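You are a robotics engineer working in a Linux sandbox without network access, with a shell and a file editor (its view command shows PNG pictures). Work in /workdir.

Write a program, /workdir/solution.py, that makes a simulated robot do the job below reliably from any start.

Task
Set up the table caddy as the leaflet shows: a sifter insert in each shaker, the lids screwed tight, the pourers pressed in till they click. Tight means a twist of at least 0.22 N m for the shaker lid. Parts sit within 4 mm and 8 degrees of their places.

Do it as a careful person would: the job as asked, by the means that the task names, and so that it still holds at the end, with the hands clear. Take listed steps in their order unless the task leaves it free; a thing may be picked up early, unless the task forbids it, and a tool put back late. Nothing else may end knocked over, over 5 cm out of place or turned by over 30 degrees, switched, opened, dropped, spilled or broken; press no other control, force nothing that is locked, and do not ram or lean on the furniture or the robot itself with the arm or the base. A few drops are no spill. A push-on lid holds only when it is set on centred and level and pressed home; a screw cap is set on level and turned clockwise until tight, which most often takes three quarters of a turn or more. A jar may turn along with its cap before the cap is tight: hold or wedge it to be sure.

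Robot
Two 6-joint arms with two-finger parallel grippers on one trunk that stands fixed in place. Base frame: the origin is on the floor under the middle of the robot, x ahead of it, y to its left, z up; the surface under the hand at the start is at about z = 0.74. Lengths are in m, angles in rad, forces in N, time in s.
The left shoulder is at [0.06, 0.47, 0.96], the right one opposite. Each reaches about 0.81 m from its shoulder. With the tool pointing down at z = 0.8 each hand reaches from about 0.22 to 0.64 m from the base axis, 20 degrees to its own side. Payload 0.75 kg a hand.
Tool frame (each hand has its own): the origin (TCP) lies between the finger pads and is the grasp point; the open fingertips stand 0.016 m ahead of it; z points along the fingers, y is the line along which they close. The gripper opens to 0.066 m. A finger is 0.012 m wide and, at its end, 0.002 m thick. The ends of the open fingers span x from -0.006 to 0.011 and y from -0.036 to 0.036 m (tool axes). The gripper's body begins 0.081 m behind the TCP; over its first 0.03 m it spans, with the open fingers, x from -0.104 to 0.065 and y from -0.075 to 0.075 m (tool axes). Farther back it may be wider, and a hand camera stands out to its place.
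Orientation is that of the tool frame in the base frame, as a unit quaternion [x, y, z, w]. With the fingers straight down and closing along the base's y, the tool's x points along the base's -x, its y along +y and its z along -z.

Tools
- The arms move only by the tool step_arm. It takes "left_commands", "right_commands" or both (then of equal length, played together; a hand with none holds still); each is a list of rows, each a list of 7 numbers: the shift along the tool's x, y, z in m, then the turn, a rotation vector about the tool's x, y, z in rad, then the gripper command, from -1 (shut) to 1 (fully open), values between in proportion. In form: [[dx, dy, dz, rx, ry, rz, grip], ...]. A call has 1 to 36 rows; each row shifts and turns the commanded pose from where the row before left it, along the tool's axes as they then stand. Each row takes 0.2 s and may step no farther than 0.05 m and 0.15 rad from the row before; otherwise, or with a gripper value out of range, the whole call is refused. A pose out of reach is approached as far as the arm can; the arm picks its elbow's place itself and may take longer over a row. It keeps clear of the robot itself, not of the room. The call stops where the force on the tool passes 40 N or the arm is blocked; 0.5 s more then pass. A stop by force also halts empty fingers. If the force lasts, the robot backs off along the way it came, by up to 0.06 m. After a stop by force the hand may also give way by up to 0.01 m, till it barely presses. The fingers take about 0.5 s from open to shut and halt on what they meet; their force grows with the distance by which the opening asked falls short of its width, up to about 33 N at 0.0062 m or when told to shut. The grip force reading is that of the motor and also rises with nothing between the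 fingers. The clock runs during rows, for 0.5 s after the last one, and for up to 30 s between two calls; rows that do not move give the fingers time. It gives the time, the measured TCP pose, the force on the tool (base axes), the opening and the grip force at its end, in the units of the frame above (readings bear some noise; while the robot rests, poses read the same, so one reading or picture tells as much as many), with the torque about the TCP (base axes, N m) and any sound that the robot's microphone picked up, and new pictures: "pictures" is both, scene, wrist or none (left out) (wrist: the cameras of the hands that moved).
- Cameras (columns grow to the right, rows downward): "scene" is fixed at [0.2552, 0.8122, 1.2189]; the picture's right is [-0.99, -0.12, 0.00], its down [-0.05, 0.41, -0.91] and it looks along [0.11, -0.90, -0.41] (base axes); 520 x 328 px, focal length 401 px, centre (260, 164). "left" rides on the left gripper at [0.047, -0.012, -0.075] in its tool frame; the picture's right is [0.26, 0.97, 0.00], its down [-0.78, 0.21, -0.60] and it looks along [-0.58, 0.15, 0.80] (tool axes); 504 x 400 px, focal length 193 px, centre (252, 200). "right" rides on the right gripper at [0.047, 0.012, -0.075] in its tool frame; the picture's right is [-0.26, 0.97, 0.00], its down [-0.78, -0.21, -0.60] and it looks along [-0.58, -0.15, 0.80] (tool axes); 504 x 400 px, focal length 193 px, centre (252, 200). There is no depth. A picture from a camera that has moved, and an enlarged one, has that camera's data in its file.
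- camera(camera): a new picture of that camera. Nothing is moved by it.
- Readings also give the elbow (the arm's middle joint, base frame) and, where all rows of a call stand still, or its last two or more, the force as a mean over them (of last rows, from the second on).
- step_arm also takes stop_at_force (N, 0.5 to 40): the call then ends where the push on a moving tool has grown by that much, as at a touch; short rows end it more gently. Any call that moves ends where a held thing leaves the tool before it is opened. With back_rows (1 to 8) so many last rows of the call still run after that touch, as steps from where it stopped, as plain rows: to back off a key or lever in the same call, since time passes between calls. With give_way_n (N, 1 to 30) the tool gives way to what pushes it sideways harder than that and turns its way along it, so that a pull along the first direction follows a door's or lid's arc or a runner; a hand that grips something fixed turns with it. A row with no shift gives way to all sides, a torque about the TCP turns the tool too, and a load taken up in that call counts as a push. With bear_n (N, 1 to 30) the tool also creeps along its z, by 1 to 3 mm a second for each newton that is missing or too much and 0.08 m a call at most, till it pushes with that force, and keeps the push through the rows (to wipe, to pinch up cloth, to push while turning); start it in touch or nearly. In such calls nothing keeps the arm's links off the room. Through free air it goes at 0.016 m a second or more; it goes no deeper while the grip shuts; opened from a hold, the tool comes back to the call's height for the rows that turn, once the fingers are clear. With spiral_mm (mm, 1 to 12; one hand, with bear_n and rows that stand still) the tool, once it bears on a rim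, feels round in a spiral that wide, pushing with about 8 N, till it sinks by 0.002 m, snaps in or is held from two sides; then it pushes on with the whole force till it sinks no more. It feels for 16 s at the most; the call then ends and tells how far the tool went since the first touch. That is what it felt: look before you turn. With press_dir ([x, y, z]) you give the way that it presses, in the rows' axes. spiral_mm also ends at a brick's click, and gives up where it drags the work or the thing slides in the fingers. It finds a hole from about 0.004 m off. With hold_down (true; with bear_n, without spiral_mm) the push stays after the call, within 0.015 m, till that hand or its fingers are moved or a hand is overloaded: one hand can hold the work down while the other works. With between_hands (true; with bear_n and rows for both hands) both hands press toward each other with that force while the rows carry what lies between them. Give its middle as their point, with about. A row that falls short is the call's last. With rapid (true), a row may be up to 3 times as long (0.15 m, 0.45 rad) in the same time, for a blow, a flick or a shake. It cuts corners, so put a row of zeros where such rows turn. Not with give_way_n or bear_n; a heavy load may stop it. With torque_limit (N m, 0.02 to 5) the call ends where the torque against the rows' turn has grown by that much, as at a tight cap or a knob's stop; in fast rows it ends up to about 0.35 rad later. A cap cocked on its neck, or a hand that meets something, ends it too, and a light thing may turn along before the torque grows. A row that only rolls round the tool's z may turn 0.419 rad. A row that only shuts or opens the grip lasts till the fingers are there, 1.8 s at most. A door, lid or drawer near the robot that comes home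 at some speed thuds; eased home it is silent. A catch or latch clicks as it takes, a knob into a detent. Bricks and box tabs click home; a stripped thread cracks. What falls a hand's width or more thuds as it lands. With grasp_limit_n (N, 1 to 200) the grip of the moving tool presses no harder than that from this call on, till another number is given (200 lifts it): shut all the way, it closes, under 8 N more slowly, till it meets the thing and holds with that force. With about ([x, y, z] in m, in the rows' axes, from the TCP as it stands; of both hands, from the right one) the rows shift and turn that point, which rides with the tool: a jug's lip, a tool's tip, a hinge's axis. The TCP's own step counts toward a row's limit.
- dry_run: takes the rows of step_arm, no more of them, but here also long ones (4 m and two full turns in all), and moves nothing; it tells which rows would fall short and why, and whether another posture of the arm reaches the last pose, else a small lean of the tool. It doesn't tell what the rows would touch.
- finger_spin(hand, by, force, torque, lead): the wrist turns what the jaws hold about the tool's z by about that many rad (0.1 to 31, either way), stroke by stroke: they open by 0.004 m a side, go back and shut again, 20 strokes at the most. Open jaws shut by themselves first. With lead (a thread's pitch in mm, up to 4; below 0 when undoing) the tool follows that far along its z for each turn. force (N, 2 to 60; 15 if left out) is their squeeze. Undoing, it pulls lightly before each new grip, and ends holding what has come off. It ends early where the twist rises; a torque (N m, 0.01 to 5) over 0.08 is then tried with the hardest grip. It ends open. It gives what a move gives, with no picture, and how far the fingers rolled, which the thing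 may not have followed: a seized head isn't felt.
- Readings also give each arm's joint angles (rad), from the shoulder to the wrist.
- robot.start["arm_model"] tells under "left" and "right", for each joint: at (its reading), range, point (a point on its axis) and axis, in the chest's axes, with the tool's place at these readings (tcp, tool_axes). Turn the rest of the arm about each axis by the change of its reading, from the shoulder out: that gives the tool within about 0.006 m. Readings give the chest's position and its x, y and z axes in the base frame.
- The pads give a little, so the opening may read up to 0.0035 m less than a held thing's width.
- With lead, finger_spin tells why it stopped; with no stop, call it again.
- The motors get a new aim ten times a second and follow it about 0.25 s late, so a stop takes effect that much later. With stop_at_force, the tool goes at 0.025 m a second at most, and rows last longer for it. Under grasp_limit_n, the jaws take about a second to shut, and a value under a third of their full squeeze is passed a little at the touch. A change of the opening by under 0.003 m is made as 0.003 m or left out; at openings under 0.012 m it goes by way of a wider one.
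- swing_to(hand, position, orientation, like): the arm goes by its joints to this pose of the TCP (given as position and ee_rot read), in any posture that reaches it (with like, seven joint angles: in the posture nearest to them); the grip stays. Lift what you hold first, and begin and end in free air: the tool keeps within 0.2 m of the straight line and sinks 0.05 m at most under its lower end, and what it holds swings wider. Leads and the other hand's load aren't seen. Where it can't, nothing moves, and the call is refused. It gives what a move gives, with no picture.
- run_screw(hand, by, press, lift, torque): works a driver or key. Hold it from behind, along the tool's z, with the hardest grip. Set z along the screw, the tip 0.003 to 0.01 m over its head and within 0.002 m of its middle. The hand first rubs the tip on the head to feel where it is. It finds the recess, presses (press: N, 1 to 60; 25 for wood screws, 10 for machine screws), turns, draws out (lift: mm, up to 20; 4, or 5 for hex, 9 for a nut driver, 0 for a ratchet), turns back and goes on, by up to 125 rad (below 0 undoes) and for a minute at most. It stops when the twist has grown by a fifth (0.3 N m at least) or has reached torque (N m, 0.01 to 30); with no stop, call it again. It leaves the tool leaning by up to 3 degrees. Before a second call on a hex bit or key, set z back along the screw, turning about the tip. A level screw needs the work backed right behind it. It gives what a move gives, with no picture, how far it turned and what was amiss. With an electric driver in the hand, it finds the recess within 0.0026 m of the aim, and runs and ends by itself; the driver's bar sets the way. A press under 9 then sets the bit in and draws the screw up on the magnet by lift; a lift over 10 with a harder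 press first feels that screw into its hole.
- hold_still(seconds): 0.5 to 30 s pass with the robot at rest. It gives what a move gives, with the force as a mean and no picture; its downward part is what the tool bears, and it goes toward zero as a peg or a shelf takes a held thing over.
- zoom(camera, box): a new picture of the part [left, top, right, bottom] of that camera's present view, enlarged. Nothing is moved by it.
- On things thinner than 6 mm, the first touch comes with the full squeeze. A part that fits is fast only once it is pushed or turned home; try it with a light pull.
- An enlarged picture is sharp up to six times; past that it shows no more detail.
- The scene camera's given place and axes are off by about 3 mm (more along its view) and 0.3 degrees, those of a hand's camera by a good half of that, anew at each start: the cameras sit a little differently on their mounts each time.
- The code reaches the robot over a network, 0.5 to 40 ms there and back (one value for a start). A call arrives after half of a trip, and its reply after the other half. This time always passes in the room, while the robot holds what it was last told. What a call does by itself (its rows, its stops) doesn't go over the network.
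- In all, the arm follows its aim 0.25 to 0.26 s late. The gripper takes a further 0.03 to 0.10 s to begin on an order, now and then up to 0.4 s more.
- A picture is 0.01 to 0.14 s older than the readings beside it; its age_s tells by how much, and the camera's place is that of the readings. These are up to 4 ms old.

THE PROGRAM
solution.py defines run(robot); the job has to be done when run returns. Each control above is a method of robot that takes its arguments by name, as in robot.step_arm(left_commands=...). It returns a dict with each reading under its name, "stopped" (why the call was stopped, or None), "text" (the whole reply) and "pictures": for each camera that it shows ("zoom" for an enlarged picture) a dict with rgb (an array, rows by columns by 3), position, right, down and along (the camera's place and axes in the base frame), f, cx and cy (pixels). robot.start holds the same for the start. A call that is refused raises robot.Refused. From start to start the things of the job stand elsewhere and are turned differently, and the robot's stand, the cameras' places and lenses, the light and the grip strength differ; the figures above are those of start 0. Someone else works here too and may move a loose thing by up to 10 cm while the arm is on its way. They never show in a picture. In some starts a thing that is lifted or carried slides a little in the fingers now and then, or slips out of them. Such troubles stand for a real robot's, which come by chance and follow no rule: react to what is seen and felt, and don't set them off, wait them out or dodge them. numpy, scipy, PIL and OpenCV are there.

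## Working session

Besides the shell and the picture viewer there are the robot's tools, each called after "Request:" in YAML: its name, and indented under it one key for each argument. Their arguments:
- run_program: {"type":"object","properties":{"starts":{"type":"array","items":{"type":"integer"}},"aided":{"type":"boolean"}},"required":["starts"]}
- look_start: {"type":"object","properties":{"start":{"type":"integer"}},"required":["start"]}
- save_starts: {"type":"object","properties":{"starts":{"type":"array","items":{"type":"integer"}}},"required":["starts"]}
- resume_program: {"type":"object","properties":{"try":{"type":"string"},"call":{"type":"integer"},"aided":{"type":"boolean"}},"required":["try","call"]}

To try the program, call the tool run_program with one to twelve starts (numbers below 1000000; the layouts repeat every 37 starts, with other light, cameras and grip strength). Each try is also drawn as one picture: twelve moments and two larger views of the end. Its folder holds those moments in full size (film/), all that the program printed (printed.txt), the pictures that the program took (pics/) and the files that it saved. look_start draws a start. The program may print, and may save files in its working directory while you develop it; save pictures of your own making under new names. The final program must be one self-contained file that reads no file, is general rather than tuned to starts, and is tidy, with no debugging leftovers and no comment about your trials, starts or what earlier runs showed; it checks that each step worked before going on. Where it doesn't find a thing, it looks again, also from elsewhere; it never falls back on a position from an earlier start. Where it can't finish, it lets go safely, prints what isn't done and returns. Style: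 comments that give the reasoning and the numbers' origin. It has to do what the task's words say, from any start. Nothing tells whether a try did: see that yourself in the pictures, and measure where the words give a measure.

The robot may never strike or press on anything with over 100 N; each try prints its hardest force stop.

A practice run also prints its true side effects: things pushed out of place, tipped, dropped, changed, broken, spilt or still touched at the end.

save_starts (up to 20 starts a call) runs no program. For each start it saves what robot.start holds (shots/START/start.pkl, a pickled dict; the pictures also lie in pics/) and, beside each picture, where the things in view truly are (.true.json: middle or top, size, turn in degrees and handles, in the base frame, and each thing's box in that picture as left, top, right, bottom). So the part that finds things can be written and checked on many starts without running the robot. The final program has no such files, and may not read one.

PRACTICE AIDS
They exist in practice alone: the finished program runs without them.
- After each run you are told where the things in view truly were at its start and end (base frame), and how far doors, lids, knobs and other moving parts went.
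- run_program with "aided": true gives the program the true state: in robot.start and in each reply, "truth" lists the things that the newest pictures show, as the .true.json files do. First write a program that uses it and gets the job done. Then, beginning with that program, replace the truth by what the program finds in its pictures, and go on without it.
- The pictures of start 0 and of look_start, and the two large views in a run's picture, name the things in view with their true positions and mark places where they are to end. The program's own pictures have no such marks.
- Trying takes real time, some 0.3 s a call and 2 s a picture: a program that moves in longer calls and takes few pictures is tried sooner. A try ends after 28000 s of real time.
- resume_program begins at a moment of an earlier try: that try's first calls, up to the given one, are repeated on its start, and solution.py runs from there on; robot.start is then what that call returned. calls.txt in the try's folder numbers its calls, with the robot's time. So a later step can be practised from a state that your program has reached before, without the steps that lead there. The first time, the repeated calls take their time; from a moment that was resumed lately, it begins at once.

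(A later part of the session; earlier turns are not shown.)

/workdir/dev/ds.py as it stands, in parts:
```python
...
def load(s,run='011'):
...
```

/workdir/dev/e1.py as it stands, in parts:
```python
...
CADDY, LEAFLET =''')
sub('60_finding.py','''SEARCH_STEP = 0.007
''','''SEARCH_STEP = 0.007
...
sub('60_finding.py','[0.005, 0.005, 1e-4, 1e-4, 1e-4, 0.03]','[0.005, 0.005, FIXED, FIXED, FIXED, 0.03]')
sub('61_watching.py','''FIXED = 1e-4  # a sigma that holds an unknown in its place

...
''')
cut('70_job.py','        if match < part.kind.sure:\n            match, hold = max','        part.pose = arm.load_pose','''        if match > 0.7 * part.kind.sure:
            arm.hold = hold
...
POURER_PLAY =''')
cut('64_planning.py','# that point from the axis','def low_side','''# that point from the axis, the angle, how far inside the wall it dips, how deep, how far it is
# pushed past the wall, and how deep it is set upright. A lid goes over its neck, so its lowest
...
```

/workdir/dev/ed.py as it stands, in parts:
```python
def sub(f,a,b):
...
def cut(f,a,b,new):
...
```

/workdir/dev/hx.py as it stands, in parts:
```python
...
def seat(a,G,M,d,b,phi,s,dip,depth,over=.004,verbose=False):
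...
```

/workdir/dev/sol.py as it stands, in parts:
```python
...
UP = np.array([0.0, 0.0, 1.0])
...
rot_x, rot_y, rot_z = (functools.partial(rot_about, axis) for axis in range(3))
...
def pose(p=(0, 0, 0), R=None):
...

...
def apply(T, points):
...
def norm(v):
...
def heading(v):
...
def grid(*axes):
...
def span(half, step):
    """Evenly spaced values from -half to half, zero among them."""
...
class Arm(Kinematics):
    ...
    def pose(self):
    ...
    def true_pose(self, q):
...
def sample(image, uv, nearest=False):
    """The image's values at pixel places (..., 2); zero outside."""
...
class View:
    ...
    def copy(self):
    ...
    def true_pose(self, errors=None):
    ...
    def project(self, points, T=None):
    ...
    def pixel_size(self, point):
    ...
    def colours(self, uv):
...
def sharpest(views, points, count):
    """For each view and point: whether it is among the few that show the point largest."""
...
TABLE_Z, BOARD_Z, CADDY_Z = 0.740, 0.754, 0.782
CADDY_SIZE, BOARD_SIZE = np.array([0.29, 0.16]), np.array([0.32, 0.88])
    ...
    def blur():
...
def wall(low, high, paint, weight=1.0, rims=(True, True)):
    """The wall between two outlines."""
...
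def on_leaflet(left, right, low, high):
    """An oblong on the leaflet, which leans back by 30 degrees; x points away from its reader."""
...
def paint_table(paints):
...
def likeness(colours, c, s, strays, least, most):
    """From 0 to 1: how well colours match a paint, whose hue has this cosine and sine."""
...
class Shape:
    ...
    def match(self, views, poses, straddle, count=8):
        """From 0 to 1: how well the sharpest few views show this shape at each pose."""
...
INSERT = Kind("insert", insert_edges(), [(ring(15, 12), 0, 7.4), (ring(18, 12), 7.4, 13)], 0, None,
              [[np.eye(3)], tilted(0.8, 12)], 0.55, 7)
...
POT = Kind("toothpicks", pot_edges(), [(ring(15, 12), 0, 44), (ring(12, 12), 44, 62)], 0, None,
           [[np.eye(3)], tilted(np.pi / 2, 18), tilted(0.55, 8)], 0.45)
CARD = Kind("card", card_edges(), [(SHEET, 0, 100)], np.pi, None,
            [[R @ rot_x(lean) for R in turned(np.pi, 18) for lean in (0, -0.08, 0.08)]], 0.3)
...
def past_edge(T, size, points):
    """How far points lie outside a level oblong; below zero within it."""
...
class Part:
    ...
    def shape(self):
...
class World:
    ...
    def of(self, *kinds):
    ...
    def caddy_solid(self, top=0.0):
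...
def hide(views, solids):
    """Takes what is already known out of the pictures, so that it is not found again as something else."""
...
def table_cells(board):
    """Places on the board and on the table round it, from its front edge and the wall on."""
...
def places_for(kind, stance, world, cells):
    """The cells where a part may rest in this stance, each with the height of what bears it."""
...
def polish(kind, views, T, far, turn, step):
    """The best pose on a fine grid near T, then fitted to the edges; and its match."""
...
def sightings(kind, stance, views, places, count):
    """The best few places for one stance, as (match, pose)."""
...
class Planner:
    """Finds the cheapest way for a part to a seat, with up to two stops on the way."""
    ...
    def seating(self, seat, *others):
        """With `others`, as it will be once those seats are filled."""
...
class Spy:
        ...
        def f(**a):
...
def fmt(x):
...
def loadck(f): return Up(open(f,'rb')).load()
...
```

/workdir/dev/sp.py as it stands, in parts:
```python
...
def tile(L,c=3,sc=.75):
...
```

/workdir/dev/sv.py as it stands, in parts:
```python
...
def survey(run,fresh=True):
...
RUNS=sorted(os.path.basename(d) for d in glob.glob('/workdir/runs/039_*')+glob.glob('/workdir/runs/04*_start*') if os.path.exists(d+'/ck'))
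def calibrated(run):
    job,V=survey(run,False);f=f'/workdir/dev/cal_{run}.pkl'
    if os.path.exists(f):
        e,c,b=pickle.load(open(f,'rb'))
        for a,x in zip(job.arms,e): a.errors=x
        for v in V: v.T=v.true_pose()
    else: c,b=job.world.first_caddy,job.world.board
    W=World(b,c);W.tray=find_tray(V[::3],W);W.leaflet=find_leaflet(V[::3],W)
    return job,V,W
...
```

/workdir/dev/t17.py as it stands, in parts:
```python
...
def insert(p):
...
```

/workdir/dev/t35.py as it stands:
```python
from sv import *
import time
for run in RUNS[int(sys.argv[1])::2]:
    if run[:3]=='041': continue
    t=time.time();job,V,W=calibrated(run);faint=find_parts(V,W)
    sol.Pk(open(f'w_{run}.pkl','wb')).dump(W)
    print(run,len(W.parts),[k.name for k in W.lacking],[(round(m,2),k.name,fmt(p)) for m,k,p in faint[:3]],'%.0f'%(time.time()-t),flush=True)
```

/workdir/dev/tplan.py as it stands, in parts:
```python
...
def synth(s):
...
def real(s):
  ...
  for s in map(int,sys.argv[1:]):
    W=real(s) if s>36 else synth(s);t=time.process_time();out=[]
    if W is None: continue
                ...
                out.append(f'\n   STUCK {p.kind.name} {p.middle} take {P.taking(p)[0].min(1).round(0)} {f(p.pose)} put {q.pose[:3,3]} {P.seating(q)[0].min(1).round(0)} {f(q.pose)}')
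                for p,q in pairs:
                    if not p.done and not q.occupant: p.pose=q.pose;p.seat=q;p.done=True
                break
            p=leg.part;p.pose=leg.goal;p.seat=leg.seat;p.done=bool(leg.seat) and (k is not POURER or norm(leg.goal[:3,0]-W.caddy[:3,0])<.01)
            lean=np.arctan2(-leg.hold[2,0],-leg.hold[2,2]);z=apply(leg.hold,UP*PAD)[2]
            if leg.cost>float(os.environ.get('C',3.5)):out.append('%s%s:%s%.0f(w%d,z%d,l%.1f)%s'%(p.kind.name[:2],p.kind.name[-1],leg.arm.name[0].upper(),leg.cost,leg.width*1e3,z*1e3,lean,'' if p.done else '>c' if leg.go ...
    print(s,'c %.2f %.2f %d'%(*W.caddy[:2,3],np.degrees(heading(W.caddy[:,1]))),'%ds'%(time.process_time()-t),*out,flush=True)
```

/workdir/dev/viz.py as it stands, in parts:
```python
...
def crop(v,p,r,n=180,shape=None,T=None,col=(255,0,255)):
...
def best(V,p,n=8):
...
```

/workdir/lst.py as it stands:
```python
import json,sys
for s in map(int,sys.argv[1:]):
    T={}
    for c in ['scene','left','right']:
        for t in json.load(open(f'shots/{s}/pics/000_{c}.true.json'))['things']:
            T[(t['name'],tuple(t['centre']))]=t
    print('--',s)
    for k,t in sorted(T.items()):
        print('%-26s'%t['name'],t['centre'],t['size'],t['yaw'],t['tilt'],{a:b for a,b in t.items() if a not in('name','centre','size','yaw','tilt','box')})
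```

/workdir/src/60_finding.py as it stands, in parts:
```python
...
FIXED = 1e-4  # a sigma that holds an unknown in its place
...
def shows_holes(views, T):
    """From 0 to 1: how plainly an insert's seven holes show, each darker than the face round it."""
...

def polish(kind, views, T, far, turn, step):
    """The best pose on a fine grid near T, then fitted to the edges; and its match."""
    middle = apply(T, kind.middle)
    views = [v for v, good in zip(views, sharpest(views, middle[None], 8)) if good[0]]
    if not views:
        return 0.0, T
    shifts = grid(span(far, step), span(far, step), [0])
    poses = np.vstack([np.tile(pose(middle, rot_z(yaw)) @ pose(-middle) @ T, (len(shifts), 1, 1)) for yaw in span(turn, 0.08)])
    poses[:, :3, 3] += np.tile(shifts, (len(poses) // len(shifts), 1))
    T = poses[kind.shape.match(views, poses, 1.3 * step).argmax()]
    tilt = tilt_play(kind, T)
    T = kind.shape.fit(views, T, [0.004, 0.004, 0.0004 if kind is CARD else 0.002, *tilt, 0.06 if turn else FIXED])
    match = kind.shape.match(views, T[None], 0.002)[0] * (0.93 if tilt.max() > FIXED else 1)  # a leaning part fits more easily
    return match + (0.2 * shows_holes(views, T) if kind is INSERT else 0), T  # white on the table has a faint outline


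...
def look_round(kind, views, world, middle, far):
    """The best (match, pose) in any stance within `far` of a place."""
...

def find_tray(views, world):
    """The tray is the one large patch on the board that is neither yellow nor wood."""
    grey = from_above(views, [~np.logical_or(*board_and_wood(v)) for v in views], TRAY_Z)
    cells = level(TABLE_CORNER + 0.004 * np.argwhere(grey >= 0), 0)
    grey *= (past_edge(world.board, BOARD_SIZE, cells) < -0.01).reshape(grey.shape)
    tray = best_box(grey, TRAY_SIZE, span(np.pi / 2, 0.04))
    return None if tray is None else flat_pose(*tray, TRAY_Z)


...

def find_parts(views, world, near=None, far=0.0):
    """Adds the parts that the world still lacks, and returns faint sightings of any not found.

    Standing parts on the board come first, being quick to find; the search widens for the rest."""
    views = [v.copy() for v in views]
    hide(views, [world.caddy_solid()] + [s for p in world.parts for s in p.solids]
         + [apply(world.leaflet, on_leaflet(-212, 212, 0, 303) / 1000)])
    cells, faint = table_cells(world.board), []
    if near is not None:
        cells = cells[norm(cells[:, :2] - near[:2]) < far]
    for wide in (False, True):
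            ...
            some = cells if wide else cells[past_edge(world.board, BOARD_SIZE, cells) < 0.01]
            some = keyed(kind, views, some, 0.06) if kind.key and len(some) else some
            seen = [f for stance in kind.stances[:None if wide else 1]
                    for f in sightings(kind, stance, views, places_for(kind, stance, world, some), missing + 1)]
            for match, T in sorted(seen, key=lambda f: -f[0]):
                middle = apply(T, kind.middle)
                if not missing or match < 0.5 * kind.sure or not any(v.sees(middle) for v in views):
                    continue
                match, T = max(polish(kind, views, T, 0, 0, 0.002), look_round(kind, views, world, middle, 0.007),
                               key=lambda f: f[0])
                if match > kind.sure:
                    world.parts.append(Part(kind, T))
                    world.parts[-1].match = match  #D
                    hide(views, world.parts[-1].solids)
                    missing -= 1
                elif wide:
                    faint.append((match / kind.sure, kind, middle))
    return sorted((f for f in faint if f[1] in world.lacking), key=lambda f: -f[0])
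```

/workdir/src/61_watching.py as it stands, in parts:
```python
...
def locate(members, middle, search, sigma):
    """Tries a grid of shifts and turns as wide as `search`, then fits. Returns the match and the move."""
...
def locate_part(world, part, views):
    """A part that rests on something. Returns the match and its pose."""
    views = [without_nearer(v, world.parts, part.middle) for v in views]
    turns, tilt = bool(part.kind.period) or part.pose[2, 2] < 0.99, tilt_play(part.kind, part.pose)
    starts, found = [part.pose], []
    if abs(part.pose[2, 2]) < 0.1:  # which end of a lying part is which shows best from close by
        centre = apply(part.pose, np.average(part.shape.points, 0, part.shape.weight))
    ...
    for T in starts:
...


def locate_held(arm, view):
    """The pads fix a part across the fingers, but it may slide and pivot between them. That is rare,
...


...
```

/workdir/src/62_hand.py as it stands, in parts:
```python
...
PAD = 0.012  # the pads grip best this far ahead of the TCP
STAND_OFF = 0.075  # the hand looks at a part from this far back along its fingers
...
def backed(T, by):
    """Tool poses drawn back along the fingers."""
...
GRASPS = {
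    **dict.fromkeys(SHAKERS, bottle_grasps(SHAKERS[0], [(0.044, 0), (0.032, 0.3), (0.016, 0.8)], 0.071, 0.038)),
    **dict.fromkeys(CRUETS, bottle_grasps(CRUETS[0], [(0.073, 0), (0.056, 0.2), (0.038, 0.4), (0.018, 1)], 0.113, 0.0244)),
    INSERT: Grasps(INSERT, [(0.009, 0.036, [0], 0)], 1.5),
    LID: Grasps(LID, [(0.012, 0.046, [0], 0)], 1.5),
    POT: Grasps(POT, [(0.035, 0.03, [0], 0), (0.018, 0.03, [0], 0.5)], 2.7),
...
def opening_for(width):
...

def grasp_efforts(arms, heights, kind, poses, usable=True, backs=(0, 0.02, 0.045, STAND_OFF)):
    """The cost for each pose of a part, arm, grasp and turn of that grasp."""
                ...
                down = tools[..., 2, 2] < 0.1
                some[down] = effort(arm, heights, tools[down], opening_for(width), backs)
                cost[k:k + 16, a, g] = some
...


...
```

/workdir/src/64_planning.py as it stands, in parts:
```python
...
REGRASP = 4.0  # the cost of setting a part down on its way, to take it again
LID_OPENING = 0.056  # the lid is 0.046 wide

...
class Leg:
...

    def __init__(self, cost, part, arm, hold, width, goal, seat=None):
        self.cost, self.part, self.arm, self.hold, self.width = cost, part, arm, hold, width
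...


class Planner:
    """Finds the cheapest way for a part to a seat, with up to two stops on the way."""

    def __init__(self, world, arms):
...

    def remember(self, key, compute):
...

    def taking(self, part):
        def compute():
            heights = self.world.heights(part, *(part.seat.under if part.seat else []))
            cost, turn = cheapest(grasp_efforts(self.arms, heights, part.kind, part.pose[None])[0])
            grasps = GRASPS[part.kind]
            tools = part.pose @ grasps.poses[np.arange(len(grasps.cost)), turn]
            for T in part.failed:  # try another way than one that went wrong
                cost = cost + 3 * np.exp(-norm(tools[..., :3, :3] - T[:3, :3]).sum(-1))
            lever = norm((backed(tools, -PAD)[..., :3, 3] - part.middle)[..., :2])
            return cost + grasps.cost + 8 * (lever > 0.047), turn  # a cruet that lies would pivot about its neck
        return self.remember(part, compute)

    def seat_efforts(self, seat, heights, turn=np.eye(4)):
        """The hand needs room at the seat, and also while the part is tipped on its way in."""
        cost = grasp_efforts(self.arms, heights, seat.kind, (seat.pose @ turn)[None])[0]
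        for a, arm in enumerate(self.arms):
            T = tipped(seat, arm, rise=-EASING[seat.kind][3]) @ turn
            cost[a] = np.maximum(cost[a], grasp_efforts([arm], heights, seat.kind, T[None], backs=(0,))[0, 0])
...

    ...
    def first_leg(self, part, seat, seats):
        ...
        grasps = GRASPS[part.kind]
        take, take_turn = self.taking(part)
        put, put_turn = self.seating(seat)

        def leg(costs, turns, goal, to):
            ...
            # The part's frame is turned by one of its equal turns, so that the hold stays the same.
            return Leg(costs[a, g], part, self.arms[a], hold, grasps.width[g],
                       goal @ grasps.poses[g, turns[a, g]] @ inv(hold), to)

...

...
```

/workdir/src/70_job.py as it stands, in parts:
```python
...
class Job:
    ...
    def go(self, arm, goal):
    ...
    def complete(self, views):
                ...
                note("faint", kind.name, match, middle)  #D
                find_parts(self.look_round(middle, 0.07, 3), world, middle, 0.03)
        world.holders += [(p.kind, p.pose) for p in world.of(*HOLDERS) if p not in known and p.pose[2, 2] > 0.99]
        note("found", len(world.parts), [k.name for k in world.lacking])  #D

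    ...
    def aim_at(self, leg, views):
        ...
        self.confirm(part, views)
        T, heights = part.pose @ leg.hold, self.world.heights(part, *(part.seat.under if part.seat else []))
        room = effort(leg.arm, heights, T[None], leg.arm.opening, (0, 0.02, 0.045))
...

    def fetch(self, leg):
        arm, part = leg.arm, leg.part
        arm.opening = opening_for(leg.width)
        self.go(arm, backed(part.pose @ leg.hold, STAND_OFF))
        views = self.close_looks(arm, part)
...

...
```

```bash
cd /workdir/dev; export OMP_NUM_THREADS=1 OPENBLAS_NUM_THREADS=1; cat > t36.py <<'E'
from sv import *
L=[]
for run in RUNS:
    if run[:3]=='041': continue
    W=loadck(f'w_{run}.pkl');P=[p for p in W.parts if p.pose[2,2]<.3]
    if not P: continue
    job,V=survey(run,False);e,c,b=pickle.load(open(f'cal_{run}.pkl','rb'))
    for a,x in zip(job.arms,e): a.errors=x
    for v in V: v.T=v.true_pose()
    for p in P:
        vs=best(V,p.middle,8)
        centre=apply(p.pose,np.average(p.shape.points,0,p.shape.weight));F=pose(centre,rot_z(np.pi))@pose(-centre)@p.pose
        m2,T2=polish(p.kind,V,F,.005,.08,.0025);m1=polish(p.kind,V,p.pose,0,0,.002)[0]
        print(run[-3:],p.kind.name,fmt(p.middle),'axis %.0f'%np.degrees(heading(p.pose[:,2])),'%.2f flipped %.2f'%(m1,m2))
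        for v in(vs[0],vs[2]):
            im=crop(v,p.middle,p.kind.radius+.015,190,p.kind.shape,p.pose)[...,::-1].copy();cv2.putText(im,run[-3:],(2,12),0,.4,(0,255,0),1);L.append(im)
tile(L,8,.85)
E
python3 t36.py
```

```text
111 chilli oil [0.560 -0.601 0.764] axis -91 0.64 flipped 0.25
113 salt [0.666 0.267 0.763] axis 0 0.67 flipped 0.53
114 olive oil [0.476 -0.553 0.768] axis -90 0.52 flipped 0.15
114 vinegar [0.807 -0.315 0.765] axis 2 0.49 flipped 0.21
117 cheese [0.679 0.301 0.769] axis 1 0.61 flipped 0.47
118 salt [0.747 0.262 0.765] axis -175 0.52 flipped 0.61
118 chilli oil [0.695 -0.547 0.768] axis -91 0.72 flipped 0.25
119 salt [0.722 0.395 0.764] axis 5 0.49 flipped 0.44
119 chilli oil [0.441 -0.545 0.768] axis -90 0.65 flipped 0.20
119 toothpicks [0.622 -0.516 0.750] axis -91 0.43 flipped 0.20
120 salt [0.672 0.244 0.762] axis -19 0.64 flipped 0.52
120 chilli oil [0.693 -0.373 0.763] axis -7 0.61 flipped 0.28
122 toothpicks [0.463 -0.560 0.757] axis -79 0.60 flipped 0.26
125 olive oil [0.595 -0.664 0.766] axis -92 0.56 flipped 0.09
127 chilli oil [0.719 -0.276 0.764] axis 11 0.53 flipped 0.17
131 vinegar [0.659 -0.570 0.765] axis 92 0.49 flipped 0.31
131 toothpicks [0.442 -0.514 0.756] axis -89 0.64 flipped 0.28
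132 cheese [0.669 0.327 0.761] axis -16 0.64 flipped 0.53
133 chilli oil [0.591 -0.559 0.765] axis -86 0.56 flipped 0.08
```

View /workdir/m.png

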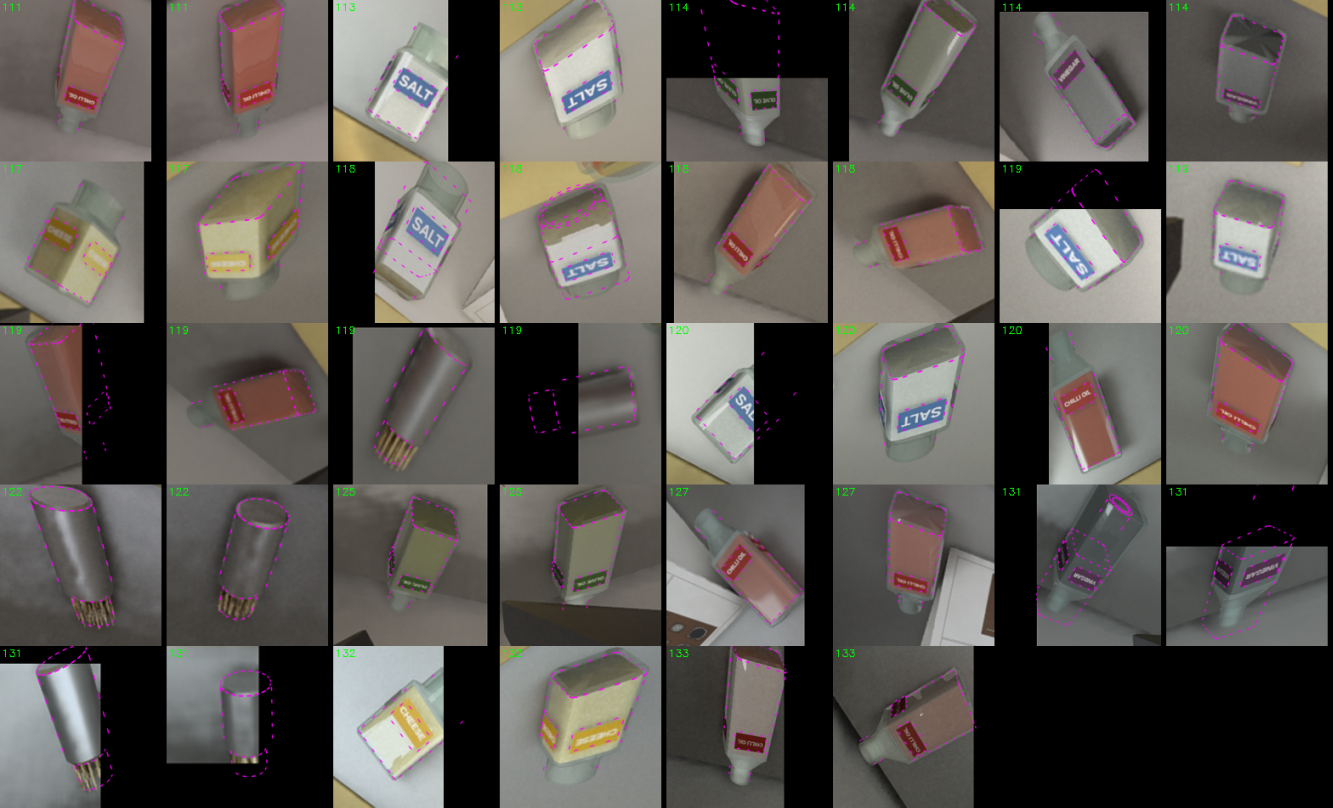

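```bash
cd /workdir; python3 - <<'E'
import sys;sys.path.insert(0,'dev')
from ed import *
cut('61_watching.py','''    starts, found = [part.pose], []''','''def locate_held''','''    match, move = locate([(part.shape, part.pose, v) for v in views], part.middle,
                         [0.0075, 0.0075, 0, *tilt * (part.kind is CARD), 0.15 * turns],
                         [0.004, 0.004, 0.0005 if part.kind is CARD else 0.001, *tilt, 0.08 if turns else FIXED])
    return match, move @ part.pose


''')
sub('60_finding.py','''def find_tray(views, world):''','''def right_way_round(kind, views, world, match, T):
    """A lying part looks much the same turned about its label, or about the middle of its wall.
    What has toppled off the board most often points away from it."""
    if abs(T[2, 2]) > 0.1:
        return match, T
    plain = kind.shape.paints == (kind.key or "mirror")
    centre = apply(T, kind.shape.points[plain].mean(0))
    other = polish(kind, views, pose(centre, rot_z(np.pi)) @ pose(-centre) @ T, 0.005, 0.08, 0.0025)
    outward = np.diff(past_edge(world.board, BOARD_SIZE, apply(T, [-UP, UP]) * 0.02 + centre * 0.98))[0] / 0.04
    keep = match + 0.1 * outward * (T[2, 3] < BOARD_Z + 0.016) > other[0]
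    return max(match, other[0]), T if keep else other[1]


def find_tray(views, world):''')
sub('60_finding.py','''                match, T = max(polish(kind, views, T, 0, 0, 0.002), look_round(kind, views, world, middle, 0.007),
                               key=lambda f: f[0])
''','''                match, T = right_way_round(kind, views, world, *max(
                    polish(kind, views, T, 0, 0, 0.002), look_round(kind, views, world, middle, 0.007), key=lambda f: f[0]))
''')
sub('60_finding.py','''apply(T, [-UP, UP]) * 0.02 + centre * 0.98))[0] / 0.04''','''centre + np.outer([0, 0.01], T[:3, 2])))[0] / 0.01''')
# askew grasps
sub('62_hand.py','''def grasp_efforts(arms, heights, kind, poses, usable=True, backs=(0, 0.02, 0.045, STAND_OFF)):''','''def grasp_efforts(arms, heights, kind, poses, usable=True, backs=(0, 0.02, 0.045, STAND_OFF), wider=0.0):''')
sub('62_hand.py','''opening_for(width), backs)''','''opening_for(width + wider), backs)''')
sub('64_planning.py','''LID_OPENING =''','''ASKEW = 0.35  # a lying bottle may be taken this far out of square: it rolls as the pads close
LID_OPENING =''')
cut('64_planning.py','''    def __init__(self, cost, part, arm, hold, width, goal, seat=None):''','''class Planner''','''    def __init__(self, cost, part, arm, hold, askew, width, goal, seat):
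        self.cost, self.part, self.arm, self.hold, self.width = cost, part, arm, hold, width
        self.goal, self.seat = goal, seat
        self.taking = pose(R=rot_z(askew)) @ hold  # the tool in the part's frame before the pads square it
        self.opening = opening_for(width + 0.03 * abs(askew))


''')
cut('64_planning.py','''    def taking(self, part):''','''    def seat_efforts''','''    def taking(self, part):
        """For each arm and grasp: its cost, which of its turns has that, and how far askew it is."""
        def compute():
            heights, grasps = self.world.heights(part, *(part.seat.under if part.seat else [])), GRASPS[part.kind]
            rolls = np.array([0, ASKEW, -ASKEW] if part.kind.key and abs(part.pose[2, 2]) < 0.3 else [0])
            poses = part.pose @ pose(np.zeros((len(rolls), 3)), rot_z(rolls))
            cost = np.vstack([grasp_efforts(self.arms, heights, part.kind, poses[:1]), 2 + grasp_efforts(
                self.arms, heights, part.kind, poses[1:], grasps.width == 0.045, wider=0.03 * ASKEW)])
            tools = poses[:, None, None] @ grasps.poses
            for T in part.failed:  # try another way than one that went wrong
                cost += 3 * np.exp(-norm(tools[:, None, ..., :3, :3] - T[:3, :3]).sum(-1))
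            lever = norm((backed(tools, -PAD)[:, None, ..., :3, 3] - part.middle)[..., :2])
            cost += 8 * (lever > 0.047)  # a cruet that lies would pivot about its neck
            return cost.min((0, 3)) + grasps.cost, cost.min(0).argmin(-1), rolls[cost.min(3).argmin(0)]
        return self.remember(part, compute)

''')
sub('64_planning.py','take, take_turn = self.taking(part)','take, take_turn, askew = self.taking(part)')
sub('64_planning.py','hold, grasps.width[g],','hold, askew[a, g], grasps.width[g],')
sub('70_job.py','T, heights = part.pose @ leg.hold,','T, heights = part.pose @ leg.taking,')
sub('70_job.py','''        arm.opening = opening_for(leg.width)
        self.go(arm, backed(part.pose @ leg.hold, STAND_OFF))''','''        arm.opening = leg.opening
        self.go(arm, backed(part.pose @ leg.taking, STAND_OFF))''')
E
cd dev; export OMP_NUM_THREADS=1 OPENBLAS_NUM_THREADS=1; python3 t35.py 0 > o1 2>&1 & python3 t35.py 1 > o2 2>&1; wait; cat o1 o2 | grep -v "20 \[\]"; python3 t36.py | cut -c1-70
```

```text
039_start115 19 ['chilli oil'] [(np.float64(0.95), 'chilli oil', '[0.702 -0.236 0.764]'), (np.float64(0.61), 'chilli oil', '[0.700 -0.099 0.775]'), (np.float64(0.55), 'chilli oil', '[0.694 -0.150 0.774]')] 9
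039_start112 19 ['toothpicks'] [(np.float64(0.88), 'toothpicks', '[0.425 -0.274 0.790]'), (np.float64(0.84), 'toothpicks', '[0.692 -0.165 0.773]'), (np.float64(0.84), 'toothpicks', '[0.446 -0.340 0.793]')] 13
040_start126 19 ['olive oil'] [(np.float64(0.92), 'olive oil', '[0.700 -0.338 0.764]')] 10
111 chilli oil [0.560 -0.601 0.764] axis -91 0.64 flipped 0.25
113 salt [0.666 0.267 0.763] axis 0 0.67 flipped 0.53
114 olive oil [0.476 -0.553 0.768] axis -90 0.52 flipped 0.15
114 vinegar [0.807 -0.315 0.765] axis 2 0.49 flipped 0.21
117 cheese [0.679 0.301 0.769] axis 1 0.61 flipped 0.47
118 salt [0.757 0.262 0.764] axis 3 0.59 flipped 0.51
118 chilli oil [0.695 -0.547 0.768] axis -91 0.72 flipped 0.25
119 salt [0.722 0.395 0.764] axis 5 0.49 flipped 0.44
119 chilli oil [0.441 -0.545 0.768] axis -90 0.65 flipped 0.20
119 toothpicks [0.622 -0.516 0.750] axis -91 0.43 flipped 0.20
120 salt [0.672 0.244 0.762] axis -19 0.64 flipped 0.52
120 chilli oil [0.693 -0.373 0.763] axis -7 0.61 flipped 0.28
122 toothpicks [0.463 -0.560 0.757] axis -79 0.60 flipped 0.26
125 olive oil [0.595 -0.664 0.766] axis -92 0.56 flipped 0.09
127 chilli oil [0.719 -0.276 0.764] axis 11 0.53 flipped 0.17
131 vinegar [0.659 -0.565 0.765] axis -89 0.57 flipped 0.15
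131 toothpicks [0.442 -0.514 0.756] axis -89 0.64 flipped 0.28
132 cheese [0.669 0.327 0.761] axis -16 0.64 flipped 0.53
133 chilli oil [0.591 -0.559 0.765] axis -86 0.56 flipped 0.08
```

```bash
cd /workdir/dev; export OMP_NUM_THREADS=1 OPENBLAS_NUM_THREADS=1; cat > t37.py <<'E'
from sv import *
def cal(run):
    job,V=survey(run,False);e,c,b=pickle.load(open(f'cal_{run}.pkl','rb'))
    for a,x in zip(job.arms,e): a.errors=x
    for v in V: v.T=v.true_pose()
    return job,V,loadck(f'w_{run}.pkl')
if __name__=='__main__':
  L=[]
  for run,k,p in(('039_start115','chilli oil',(.702,-.236,.764)),('040_start126','olive oil',(.7,-.338,.764)),('039_start112','toothpicks',(.425,-.274,.79))):
    job,V,W=cal(run);p=np.array(p);k=KN[k];m,T=look_round(k,V,W,p,.014);print(run,m,fmt(apply(T,k.middle)),fmt(T[:3,2]),fmt(W.leaflet[:3,3]),heading(W.leaflet[:,0]),fmt(W.board[:3,3]))
    for v in best(V,p,8)[:6]: L.append(crop(v,p,.1,230,k.shape,T)[...,::-1].copy())
  tile(L,6,.9)
E
python3 t37.py; cd ..; python3 lst.py 1 | grep -i pot; grep -E "faint|found" runs/039_start112/log.txt runs/039_start115/log.txt runs/040_start126/log.txt | head -20
```

```text
039_start115 0.3672625266448474 [0.702 -0.235 0.763] [0.972 0.234 0.000] [0.659 0.014 0.741] -0.08051541623212564 [0.448 -0.021 0.754]
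040_start126 0.24929798907595946 [0.700 -0.338 0.764] [-0.986 0.168 0.000] [0.661 -0.084 0.741] -0.09054361329671357 [0.444 -0.025 0.754]
039_start112 0.4037296831410564 [0.425 -0.274 0.790] [0.000 -0.000 1.000] [0.666 -0.005 0.740] 0.17970138757883 [0.442 -0.021 0.754]
toothpick pot              [0.427, -0.272, 0.789] [0.03, 0.03, 0.062] -145.0 0 {'foot_top_z': [0.758, 0.82]}
runs/039_start112/log.txt:164 110 faint toothpicks 0.9861 [0.447 -0.338 0.771]
runs/039_start112/log.txt:177 149 faint toothpicks 0.8842 [0.425 -0.274 0.790]
runs/039_start112/log.txt:188 172 faint toothpicks 0.853 [0.694 -0.168 0.774]
runs/039_start112/log.txt:198 193 faint toothpicks 0.728 [0.351 -0.235 0.769]
runs/039_start112/log.txt:207 206 faint toothpicks 0.6377 [0.710 -0.179 0.776]
runs/039_start112/log.txt:217 227 found 19 ['toothpicks']
runs/039_start115/log.txt:164 107 faint insert 0.9729 [0.279 0.290 0.755]
runs/039_start115/log.txt:174 147 faint chilli oil 0.9517 [0.702 -0.236 0.764]
runs/039_start115/log.txt:185 168 faint insert 0.6942 [0.752 0.175 0.747]
runs/039_start115/log.txt:195 187 faint insert 0.6753 [0.466 -0.376 0.764]
runs/039_start115/log.txt:208 216 faint chilli oil 0.553 [0.695 -0.150 0.774]
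runs/039_start115/log.txt:219 235 faint insert 0.5255 [0.446 -0.461 0.756]
runs/039_start115/log.txt:231 256 found 18 ['chilli oil', 'insert']
runs/039_start115/log.txt:620 630 faint insert 0.9545 [0.279 0.289 0.755]
runs/039_start115/log.txt:630 653 found 19 ['insert']
runs/040_start126/log.txt:164 105 faint olive oil 0.7627 [0.700 -0.337 0.764]
runs/040_start126/log.txt:175 148 found 19 ['olive oil']
runs/040_start126/log.txt:1291 1597 faint olive oil 0.9776 [0.678 -0.408 0.764]
runs/040_start126/log.txt:1301 1627 found 19 ['olive oil']
```

View /workdir/m.png

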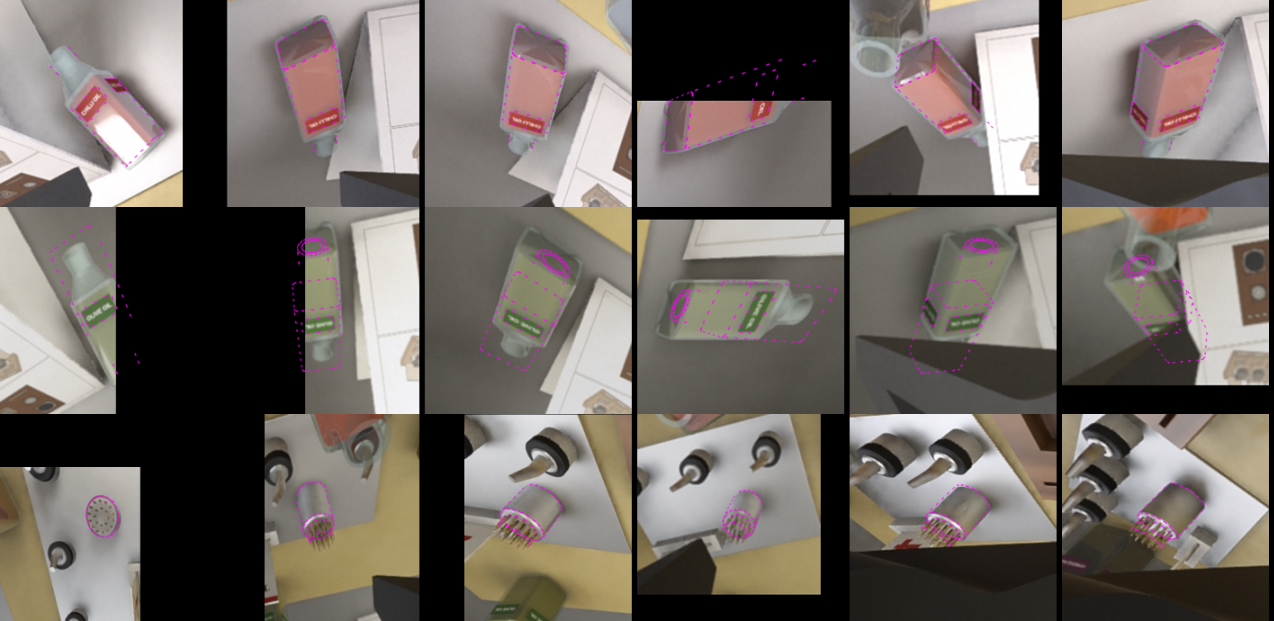

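```bash
cd /workdir/dev; export OMP_NUM_THREADS=1 OPENBLAS_NUM_THREADS=1; cat > t38.py <<'E'
from t37 import *
def feats(views,T):
    out=[];mid=apply(T,UP*.053)
    for v,g in zip(views,sharpest(views,mid[None],6)):
        if g[0]:
            uv=v.project(mid)+grid(span(.009,.001),span(.009,.001))/v.pixel_size(mid)
            if sample(v.free,uv,True).mean()<.9: continue
            c=v.colours(uv).reshape(19,19,3);L=c[...,2]
            hp=abs(L-cv2.blur(L,(5,5)))
            out.append((np.median(hp),likeness(c,*paint_table(['picks'])[:5]).mean()))
    return np.array(out).reshape(-1,2)
for run in RUNS[int(sys.argv[1]):24:2]:
    job,V,W=cal(run);P=W.of(POT);W.parts=[p for p in W.parts if p.kind is not POT]
    V=[v.copy() for v in V];hide(V,[W.caddy_solid()]+[s for p in W.parts for s in p.solids]+[apply(W.leaflet,on_leaflet(-212,212,0,303)/1000)])
    cells=table_cells(W.board);seen=sorted((f for st in POT.stances for f in sightings(POT,st,V,places_for(POT,st,W,cells),4)),key=lambda f:-f[0])
    tp=P[0].middle if P else np.array((.425,-.274,.79));o=[]
    for m,T in seen:
        d=norm(apply(T,POT.middle)-tp)
        if (d<.006 and not any(x[0]=='T' for x in o)) or (d>.04 and len(o)<4):
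            f=feats(V,T);o.append('%s %.2f %.3f %.2f'%('T' if d<.04 else 'f',m,*(np.median(f,0) if len(f) else (0,0))))
    print(run[-3:],' | '.join(o),flush=True)
E
python3 t38.py 0 > o1 2>&1 & python3 t38.py 1 > o2 2>&1; wait; cat o1 o2
```

```text
111 T 0.46 0.000 0.00 | f 0.29 0.002 0.00 | f 0.28 0.000 0.00 | f 0.28 0.000 0.00
113 T 0.53 0.096 0.84 | f 0.40 0.007 0.66 | f 0.32 0.022 0.12 | f 0.30 0.016 0.66
115 T 0.49 0.080 0.77 | f 0.32 0.000 0.00 | f 0.29 0.003 0.00 | f 0.27 0.004 0.02
117 T 0.55 0.064 0.69 | f 0.43 0.000 0.00 | f 0.33 0.000 0.00 | f 0.29 0.000 0.00
119 T 0.42 0.079 0.72 | f 0.34 0.007 0.38 | f 0.27 0.000 0.00 | f 0.25 0.002 0.00
121 T 0.54 0.122 0.43 | f 0.34 0.000 0.00 | f 0.30 0.000 0.00 | f 0.26 0.003 0.00
123 T 0.53 0.091 0.72 | f 0.38 0.000 0.00 | f 0.36 0.017 0.88 | f 0.31 0.000 0.00
125 T 0.52 0.150 0.19 | f 0.35 0.004 0.61 | f 0.34 0.048 0.46 | f 0.33 0.000 0.00
127 T 0.50 0.069 0.43 | f 0.34 0.000 0.00 | f 0.32 0.000 0.00 | f 0.32 0.030 0.13
129 T 0.48 0.062 0.49 | f 0.34 0.016 0.00 | f 0.33 0.003 0.00 | f 0.30 0.000 0.00
131 T 0.64 0.056 0.60 | f 0.27 0.001 0.00 | f 0.25 0.000 0.00 | f 0.23 0.000 0.00
133 T 0.56 0.184 0.42 | f 0.32 0.023 0.18 | f 0.28 0.000 0.00 | f 0.24 0.045 0.12
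112 T 0.40 0.078 0.46 | f 0.34 0.008 0.91 | f 0.33 0.000 0.00 | f 0.30 0.078 0.73
114 T 0.57 0.079 0.88 | f 0.32 0.007 0.00 | f 0.25 0.010 0.75 | f 0.23 0.005 0.00
116 T 0.51 0.110 0.08 | f 0.32 0.000 0.00 | f 0.31 0.003 0.00 | f 0.28 0.007 0.00
118 T 0.48 0.127 0.41 | f 0.37 0.004 0.00 | f 0.35 0.005 0.07 | f 0.27 0.000 0.00
120 T 0.53 0.093 0.76 | f 0.43 0.009 0.66 | f 0.33 0.020 0.44 | f 0.31 0.000 0.00
122 T 0.60 0.053 0.57 | f 0.32 0.000 0.00 | f 0.31 0.000 0.00 | f 0.28 0.008 0.06
124 T 0.54 0.126 0.63 | f 0.41 0.005 0.72 | f 0.31 0.021 0.48 | f 0.26 0.014 0.00
126 T 0.51 0.046 0.49 | f 0.31 0.006 0.00 | f 0.27 0.002 0.00 | f 0.24 0.003 0.04
128 T 0.54 0.104 0.71 | f 0.35 0.004 0.00 | f 0.32 0.015 0.33 | f 0.32 0.000 0.00
130 T 0.51 0.063 0.66 | f 0.29 0.022 0.01 | f 0.27 0.000 0.00 | f 0.26 0.011 0.00
132 T 0.54 0.081 0.36 | f 0.30 0.000 0.00 | f 0.29 0.004 0.07 | f 0.24 0.005 0.39
134 T 0.53 0.184 0.56 | f 0.32 0.003 0.82 | f 0.26 0.002 0.00 | f 0.25 0.008 0.00
```

```bash
cd /workdir; python3 - <<'E'
import sys;sys.path.insert(0,'dev')
from ed import *
f='60_finding.py'
sub(f,'''def polish(kind''','''def shows_picks(views, T):
    """From -0.4 to 0.6: how plainly a pot's top shows the fine stripes of toothpicks."""
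    middle, stripes = apply(T, UP * 0.053), []
    for v in views:
        uv = v.project(middle) + grid(span(0.009, 0.001), span(0.009, 0.001)) / v.pixel_size(middle)
        if sample(v.free, uv, True).mean() > 0.9:
            light = v.colours(uv)[:, 2].reshape(19, 19)
            stripes.append(np.median(abs(light - cv2.blur(light, (5, 5)))))
    return min(np.median(stripes) / 0.05, 1) - 0.4 if stripes else 0.0


def polish(kind''')
sub(f,'''    return match + (0.2 * shows_holes(views, T) if kind is INSERT else 0), T  # white on the table has a faint outline
''','''    detail = {INSERT: shows_holes, POT: shows_picks}.get(kind)  # white and steel have a faint outline
    return match + (0.2 * detail(views, T) if detail else 0), T
''')
sub(f,'''def find_parts(views, world, near=None, far=0.0):
    """Adds the parts that the world still lacks, and returns faint sightings of any not found.
''','''def find_parts(views, world, near=None, far=0.0, share=1.0):
    """Adds the parts that the world still lacks, if they reach this share of a sure match.
    Returns faint sightings of any not found.
''')
sub(f,'if match > kind.sure:','if match > kind.sure * (share if wide else 1):')
sub('70_job.py','''                find_parts(self.look_round(middle, 0.07, 3), world, middle, 0.03)
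''','''                closer = self.look_round(middle, 0.07, 3)
                find_parts(closer, world, middle, 0.03)
                views = views + closer
        find_parts(views, world, share=0.8)  # the likeliest place will do now; the hand looks before it grips
''')
E
cd dev; export OMP_NUM_THREADS=1 OPENBLAS_NUM_THREADS=1; sed -i 's/faint=find_parts(V,W)/faint=find_parts(V,W);find_parts(V,W,share=.8)/' t35.py; python3 t35.py 0 > o1 2>&1 & python3 t35.py 1 > o2 2>&1; wait; cat o1 o2 | grep -v "20 \[\] \[\]"
python3 - <<'E'
import re
s=open('tplan.py').read()
s=s.replace("W=real(s) if s>36 else synth(s)","W=loadck(glob.glob(f'w_*start{s}.pkl')[0]) if s>110 else real(s) if s>36 else synth(s)")
s=s.replace("lean=np.arctan2","ask=abs(leg.taking-leg.hold).max()>.01;lean=np.arctan2").replace("z*1e3,lean,'' if","z*1e3,lean,'~'*int(ask)+('' if").replace("else '>_'))","else '>_')))")
open('tplan.py','w').write(s)
E
C=9 python3 tplan.py $(seq 111 122) 61 62 64 > o1 2>&1 & C=9 python3 tplan.py $(seq 123 134) 65 71 73 > o2 2>&1; wait; cat o1 o2 | cut -c1-260
```

```text
039_start115 20 [] [(np.float64(0.95), 'chilli oil', '[0.702 -0.236 0.764]'), (np.float64(0.61), 'chilli oil', '[0.700 -0.099 0.775]'), (np.float64(0.55), 'chilli oil', '[0.694 -0.150 0.774]')] 11
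040_start126 20 [] [(np.float64(0.92), 'olive oil', '[0.700 -0.338 0.764]')] 12
111 c 0.48 -0.07 0 16s chl:R10(w45,z56,l-1.8)>_
112 c 0.35 -0.02 -5 3s
113 c 0.46 0.03 85 10s sat:L10(w45,z44,l1.9)>_
114 c 0.53 -0.02 0 26s SLIDEc[-38.   0.] 
   STUCK insert [0.7   0.26  0.756] take [ 2. inf] [ 0. inf] put [ 0.487 -0.121  0.833] [3. 0.] [0. 0.] oll:R17(w45,z38,l-1.6)~>_ oll:R12(w45,z73,l0.8)~> vir:R20(w45,z18,l2.2)~>_ vir:R14(w45,z38,l1.3)~> por:R13(w24,z24,l1.1)>c
115 c 0.48 -0.02 0 11s chl:R12(w45,z18,l2.1)>_ por:R10(w24,z23,l0.8)>c
116 c 0.47 -0.12 0 7s
117 c 0.50 -0.03 -179 15s che:L10(w56,z32,l1.9)>_
118 c 0.50 -0.01 91 15s sat:L17(w45,z16,l2.4)>_ 
   STUCK card [0.457 0.022 0.811] take [0. 0.] [0. 0.] put [0.602 0.055 0.762] [inf inf] [ 0. inf] chl:R13(w45,z38,l-1.6)~>_
119 c 0.48 -0.08 102 30s sat:L10(w45,z44,l2.1)>_ tos:R12(w30,z35,l-1.6)>_ chl:R11(w56,z38,l2.1)>_
120 c 0.48 -0.07 0 21s sat:L10(w45,z44,l2.1)>_ chl:R11(w45,z73,l1.9)~>_
121 c 0.53 -0.07 0 8s
122 c 0.42 -0.07 -70 5s
61 c 0.53 -0.02 0 10s oll:R10(w45,z18,l2.2)>_ por:R13(w24,z24,l-0.0)>
62 c 0.45 -0.03 -91 9s che:L11(w56,z44,l1.8)>_ vir:R10(w45,z73,l-2.1)>_
64 c 0.54 -0.07 0 11s tos:R11(w30,z35,l1.9)>_ oll:R11(w56,z56,l2.2)>_ por:R11(w24,z24,l0.8)>c
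123 c 0.48 -0.11 85 12s SLIDEc[-35. -15.] 
   STUCK toothpicks [ 0.672 -0.376  0.785] take [inf  1.] [inf  0.] put [ 0.584 -0.094  0.762] [inf inf] [inf  0.]
124 c 0.53 -0.04 0 5s por:R12(w24,z23,l0.9)>c
125 c 0.48 -0.12 0 15s oll:R9(w45,z73,l2.2)>_
126 c 0.47 -0.02 0 4s 
   STUCK olive oil [ 0.695 -0.336  0.764] take [inf inf] [inf  0.] put [0.505 0.08  0.762] [0. 2.] [0. 0.] por:R9(w24,z23,l0.6)>c
127 c 0.50 -0.04 -170 16s chl:R12(w45,z18,l2.1)>_
128 c 0.48 -0.04 -178 7s
129 c 0.47 -0.12 0 7s
130 c 0.48 -0.01 0 3s por:R11(w24,z23,l0.8)>c
131 c 0.44 -0.05 90 16s vir:R13(w45,z18,l2.1)~>_
132 c 0.47 -0.01 0 8s por:R10(w24,z24,l0.8)>c
133 c 0.47 -0.04 179 12s
134 c 0.52 -0.02 0 8s por:R13(w24,z23,l0.9)>c
65 c 0.53 -0.12 0 14s chl:R13(w45,z56,l2.2)>_
71 c 0.48 -0.02 0 16s chl:R11(w45,z56,l1.9)>_ por:R10(w24,z24,l-0.0)>
73 c 0.47 -0.01 0 9s oll:R10(w45,z56,l2.1)>_ chl:R10(w45,z56,l2.1)>_ por:R10(w24,z24,l0.8)>c
```

```bash
cd /workdir/dev; export OMP_NUM_THREADS=1 OPENBLAS_NUM_THREADS=1; python3 - <<'E'
s=open('tplan.py').read()
s=s.replace("                for p,q in pairs:\n","""                def both():
                    P=Planner(W,arms);return (P.taking(p)[0].min().round(0),P.seating(q)[0].min().round(0))
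                b0=both()
                for o in list(W.parts):
                    if o is not p and o not in q.under:
                        W.parts.remove(o);b=both();W.parts.append(o)
                        if b!=b0: out.append(f'\\n      without {o.kind.name} {o.middle} {o.done} {b[0]} {b[1]}')
                lf=W.leaflet;W.leaflet=None;out.append('\\n      no leaflet %s %s'%(fmt(np.array(both())),fmt(lf[:3,3])));W.leaflet=lf
                for p,q in pairs:
""")
open('tplan.py','w').write(s)
E
C=19 python3 tplan.py 118 123 126 | cut -c1-200
```

```text
118 c 0.50 -0.01 91 11s 
   STUCK card [0.457 0.022 0.811] take [0. 0.] [0. 0.] put [0.602 0.055 0.762] [inf inf] [ 0. inf] 
      no leaflet [0.0 inf] [0.739 -0.019 0.741]
123 c 0.48 -0.11 85 10s SLIDEc[-35. -15.] 
   STUCK toothpicks [ 0.672 -0.376  0.785] take [inf  1.] [inf  0.] put [ 0.584 -0.094  0.762] [inf inf] [inf  0.] 
      without lid [ 0.579 -0.156  0.845] True 1.0 3.0 
      without card [ 0.557 -0.347  0.808] False 0.0 inf 
      no leaflet [1.0 inf] [0.747 -0.082 0.741]
126 c 0.47 -0.02 0 3s 
   STUCK olive oil [ 0.695 -0.336  0.764] take [inf inf] [inf  0.] put [0.505 0.08  0.762] [0. 2.] [0. 0.] 
      no leaflet [1.0 0.0] [0.661 -0.084 0.741]
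```

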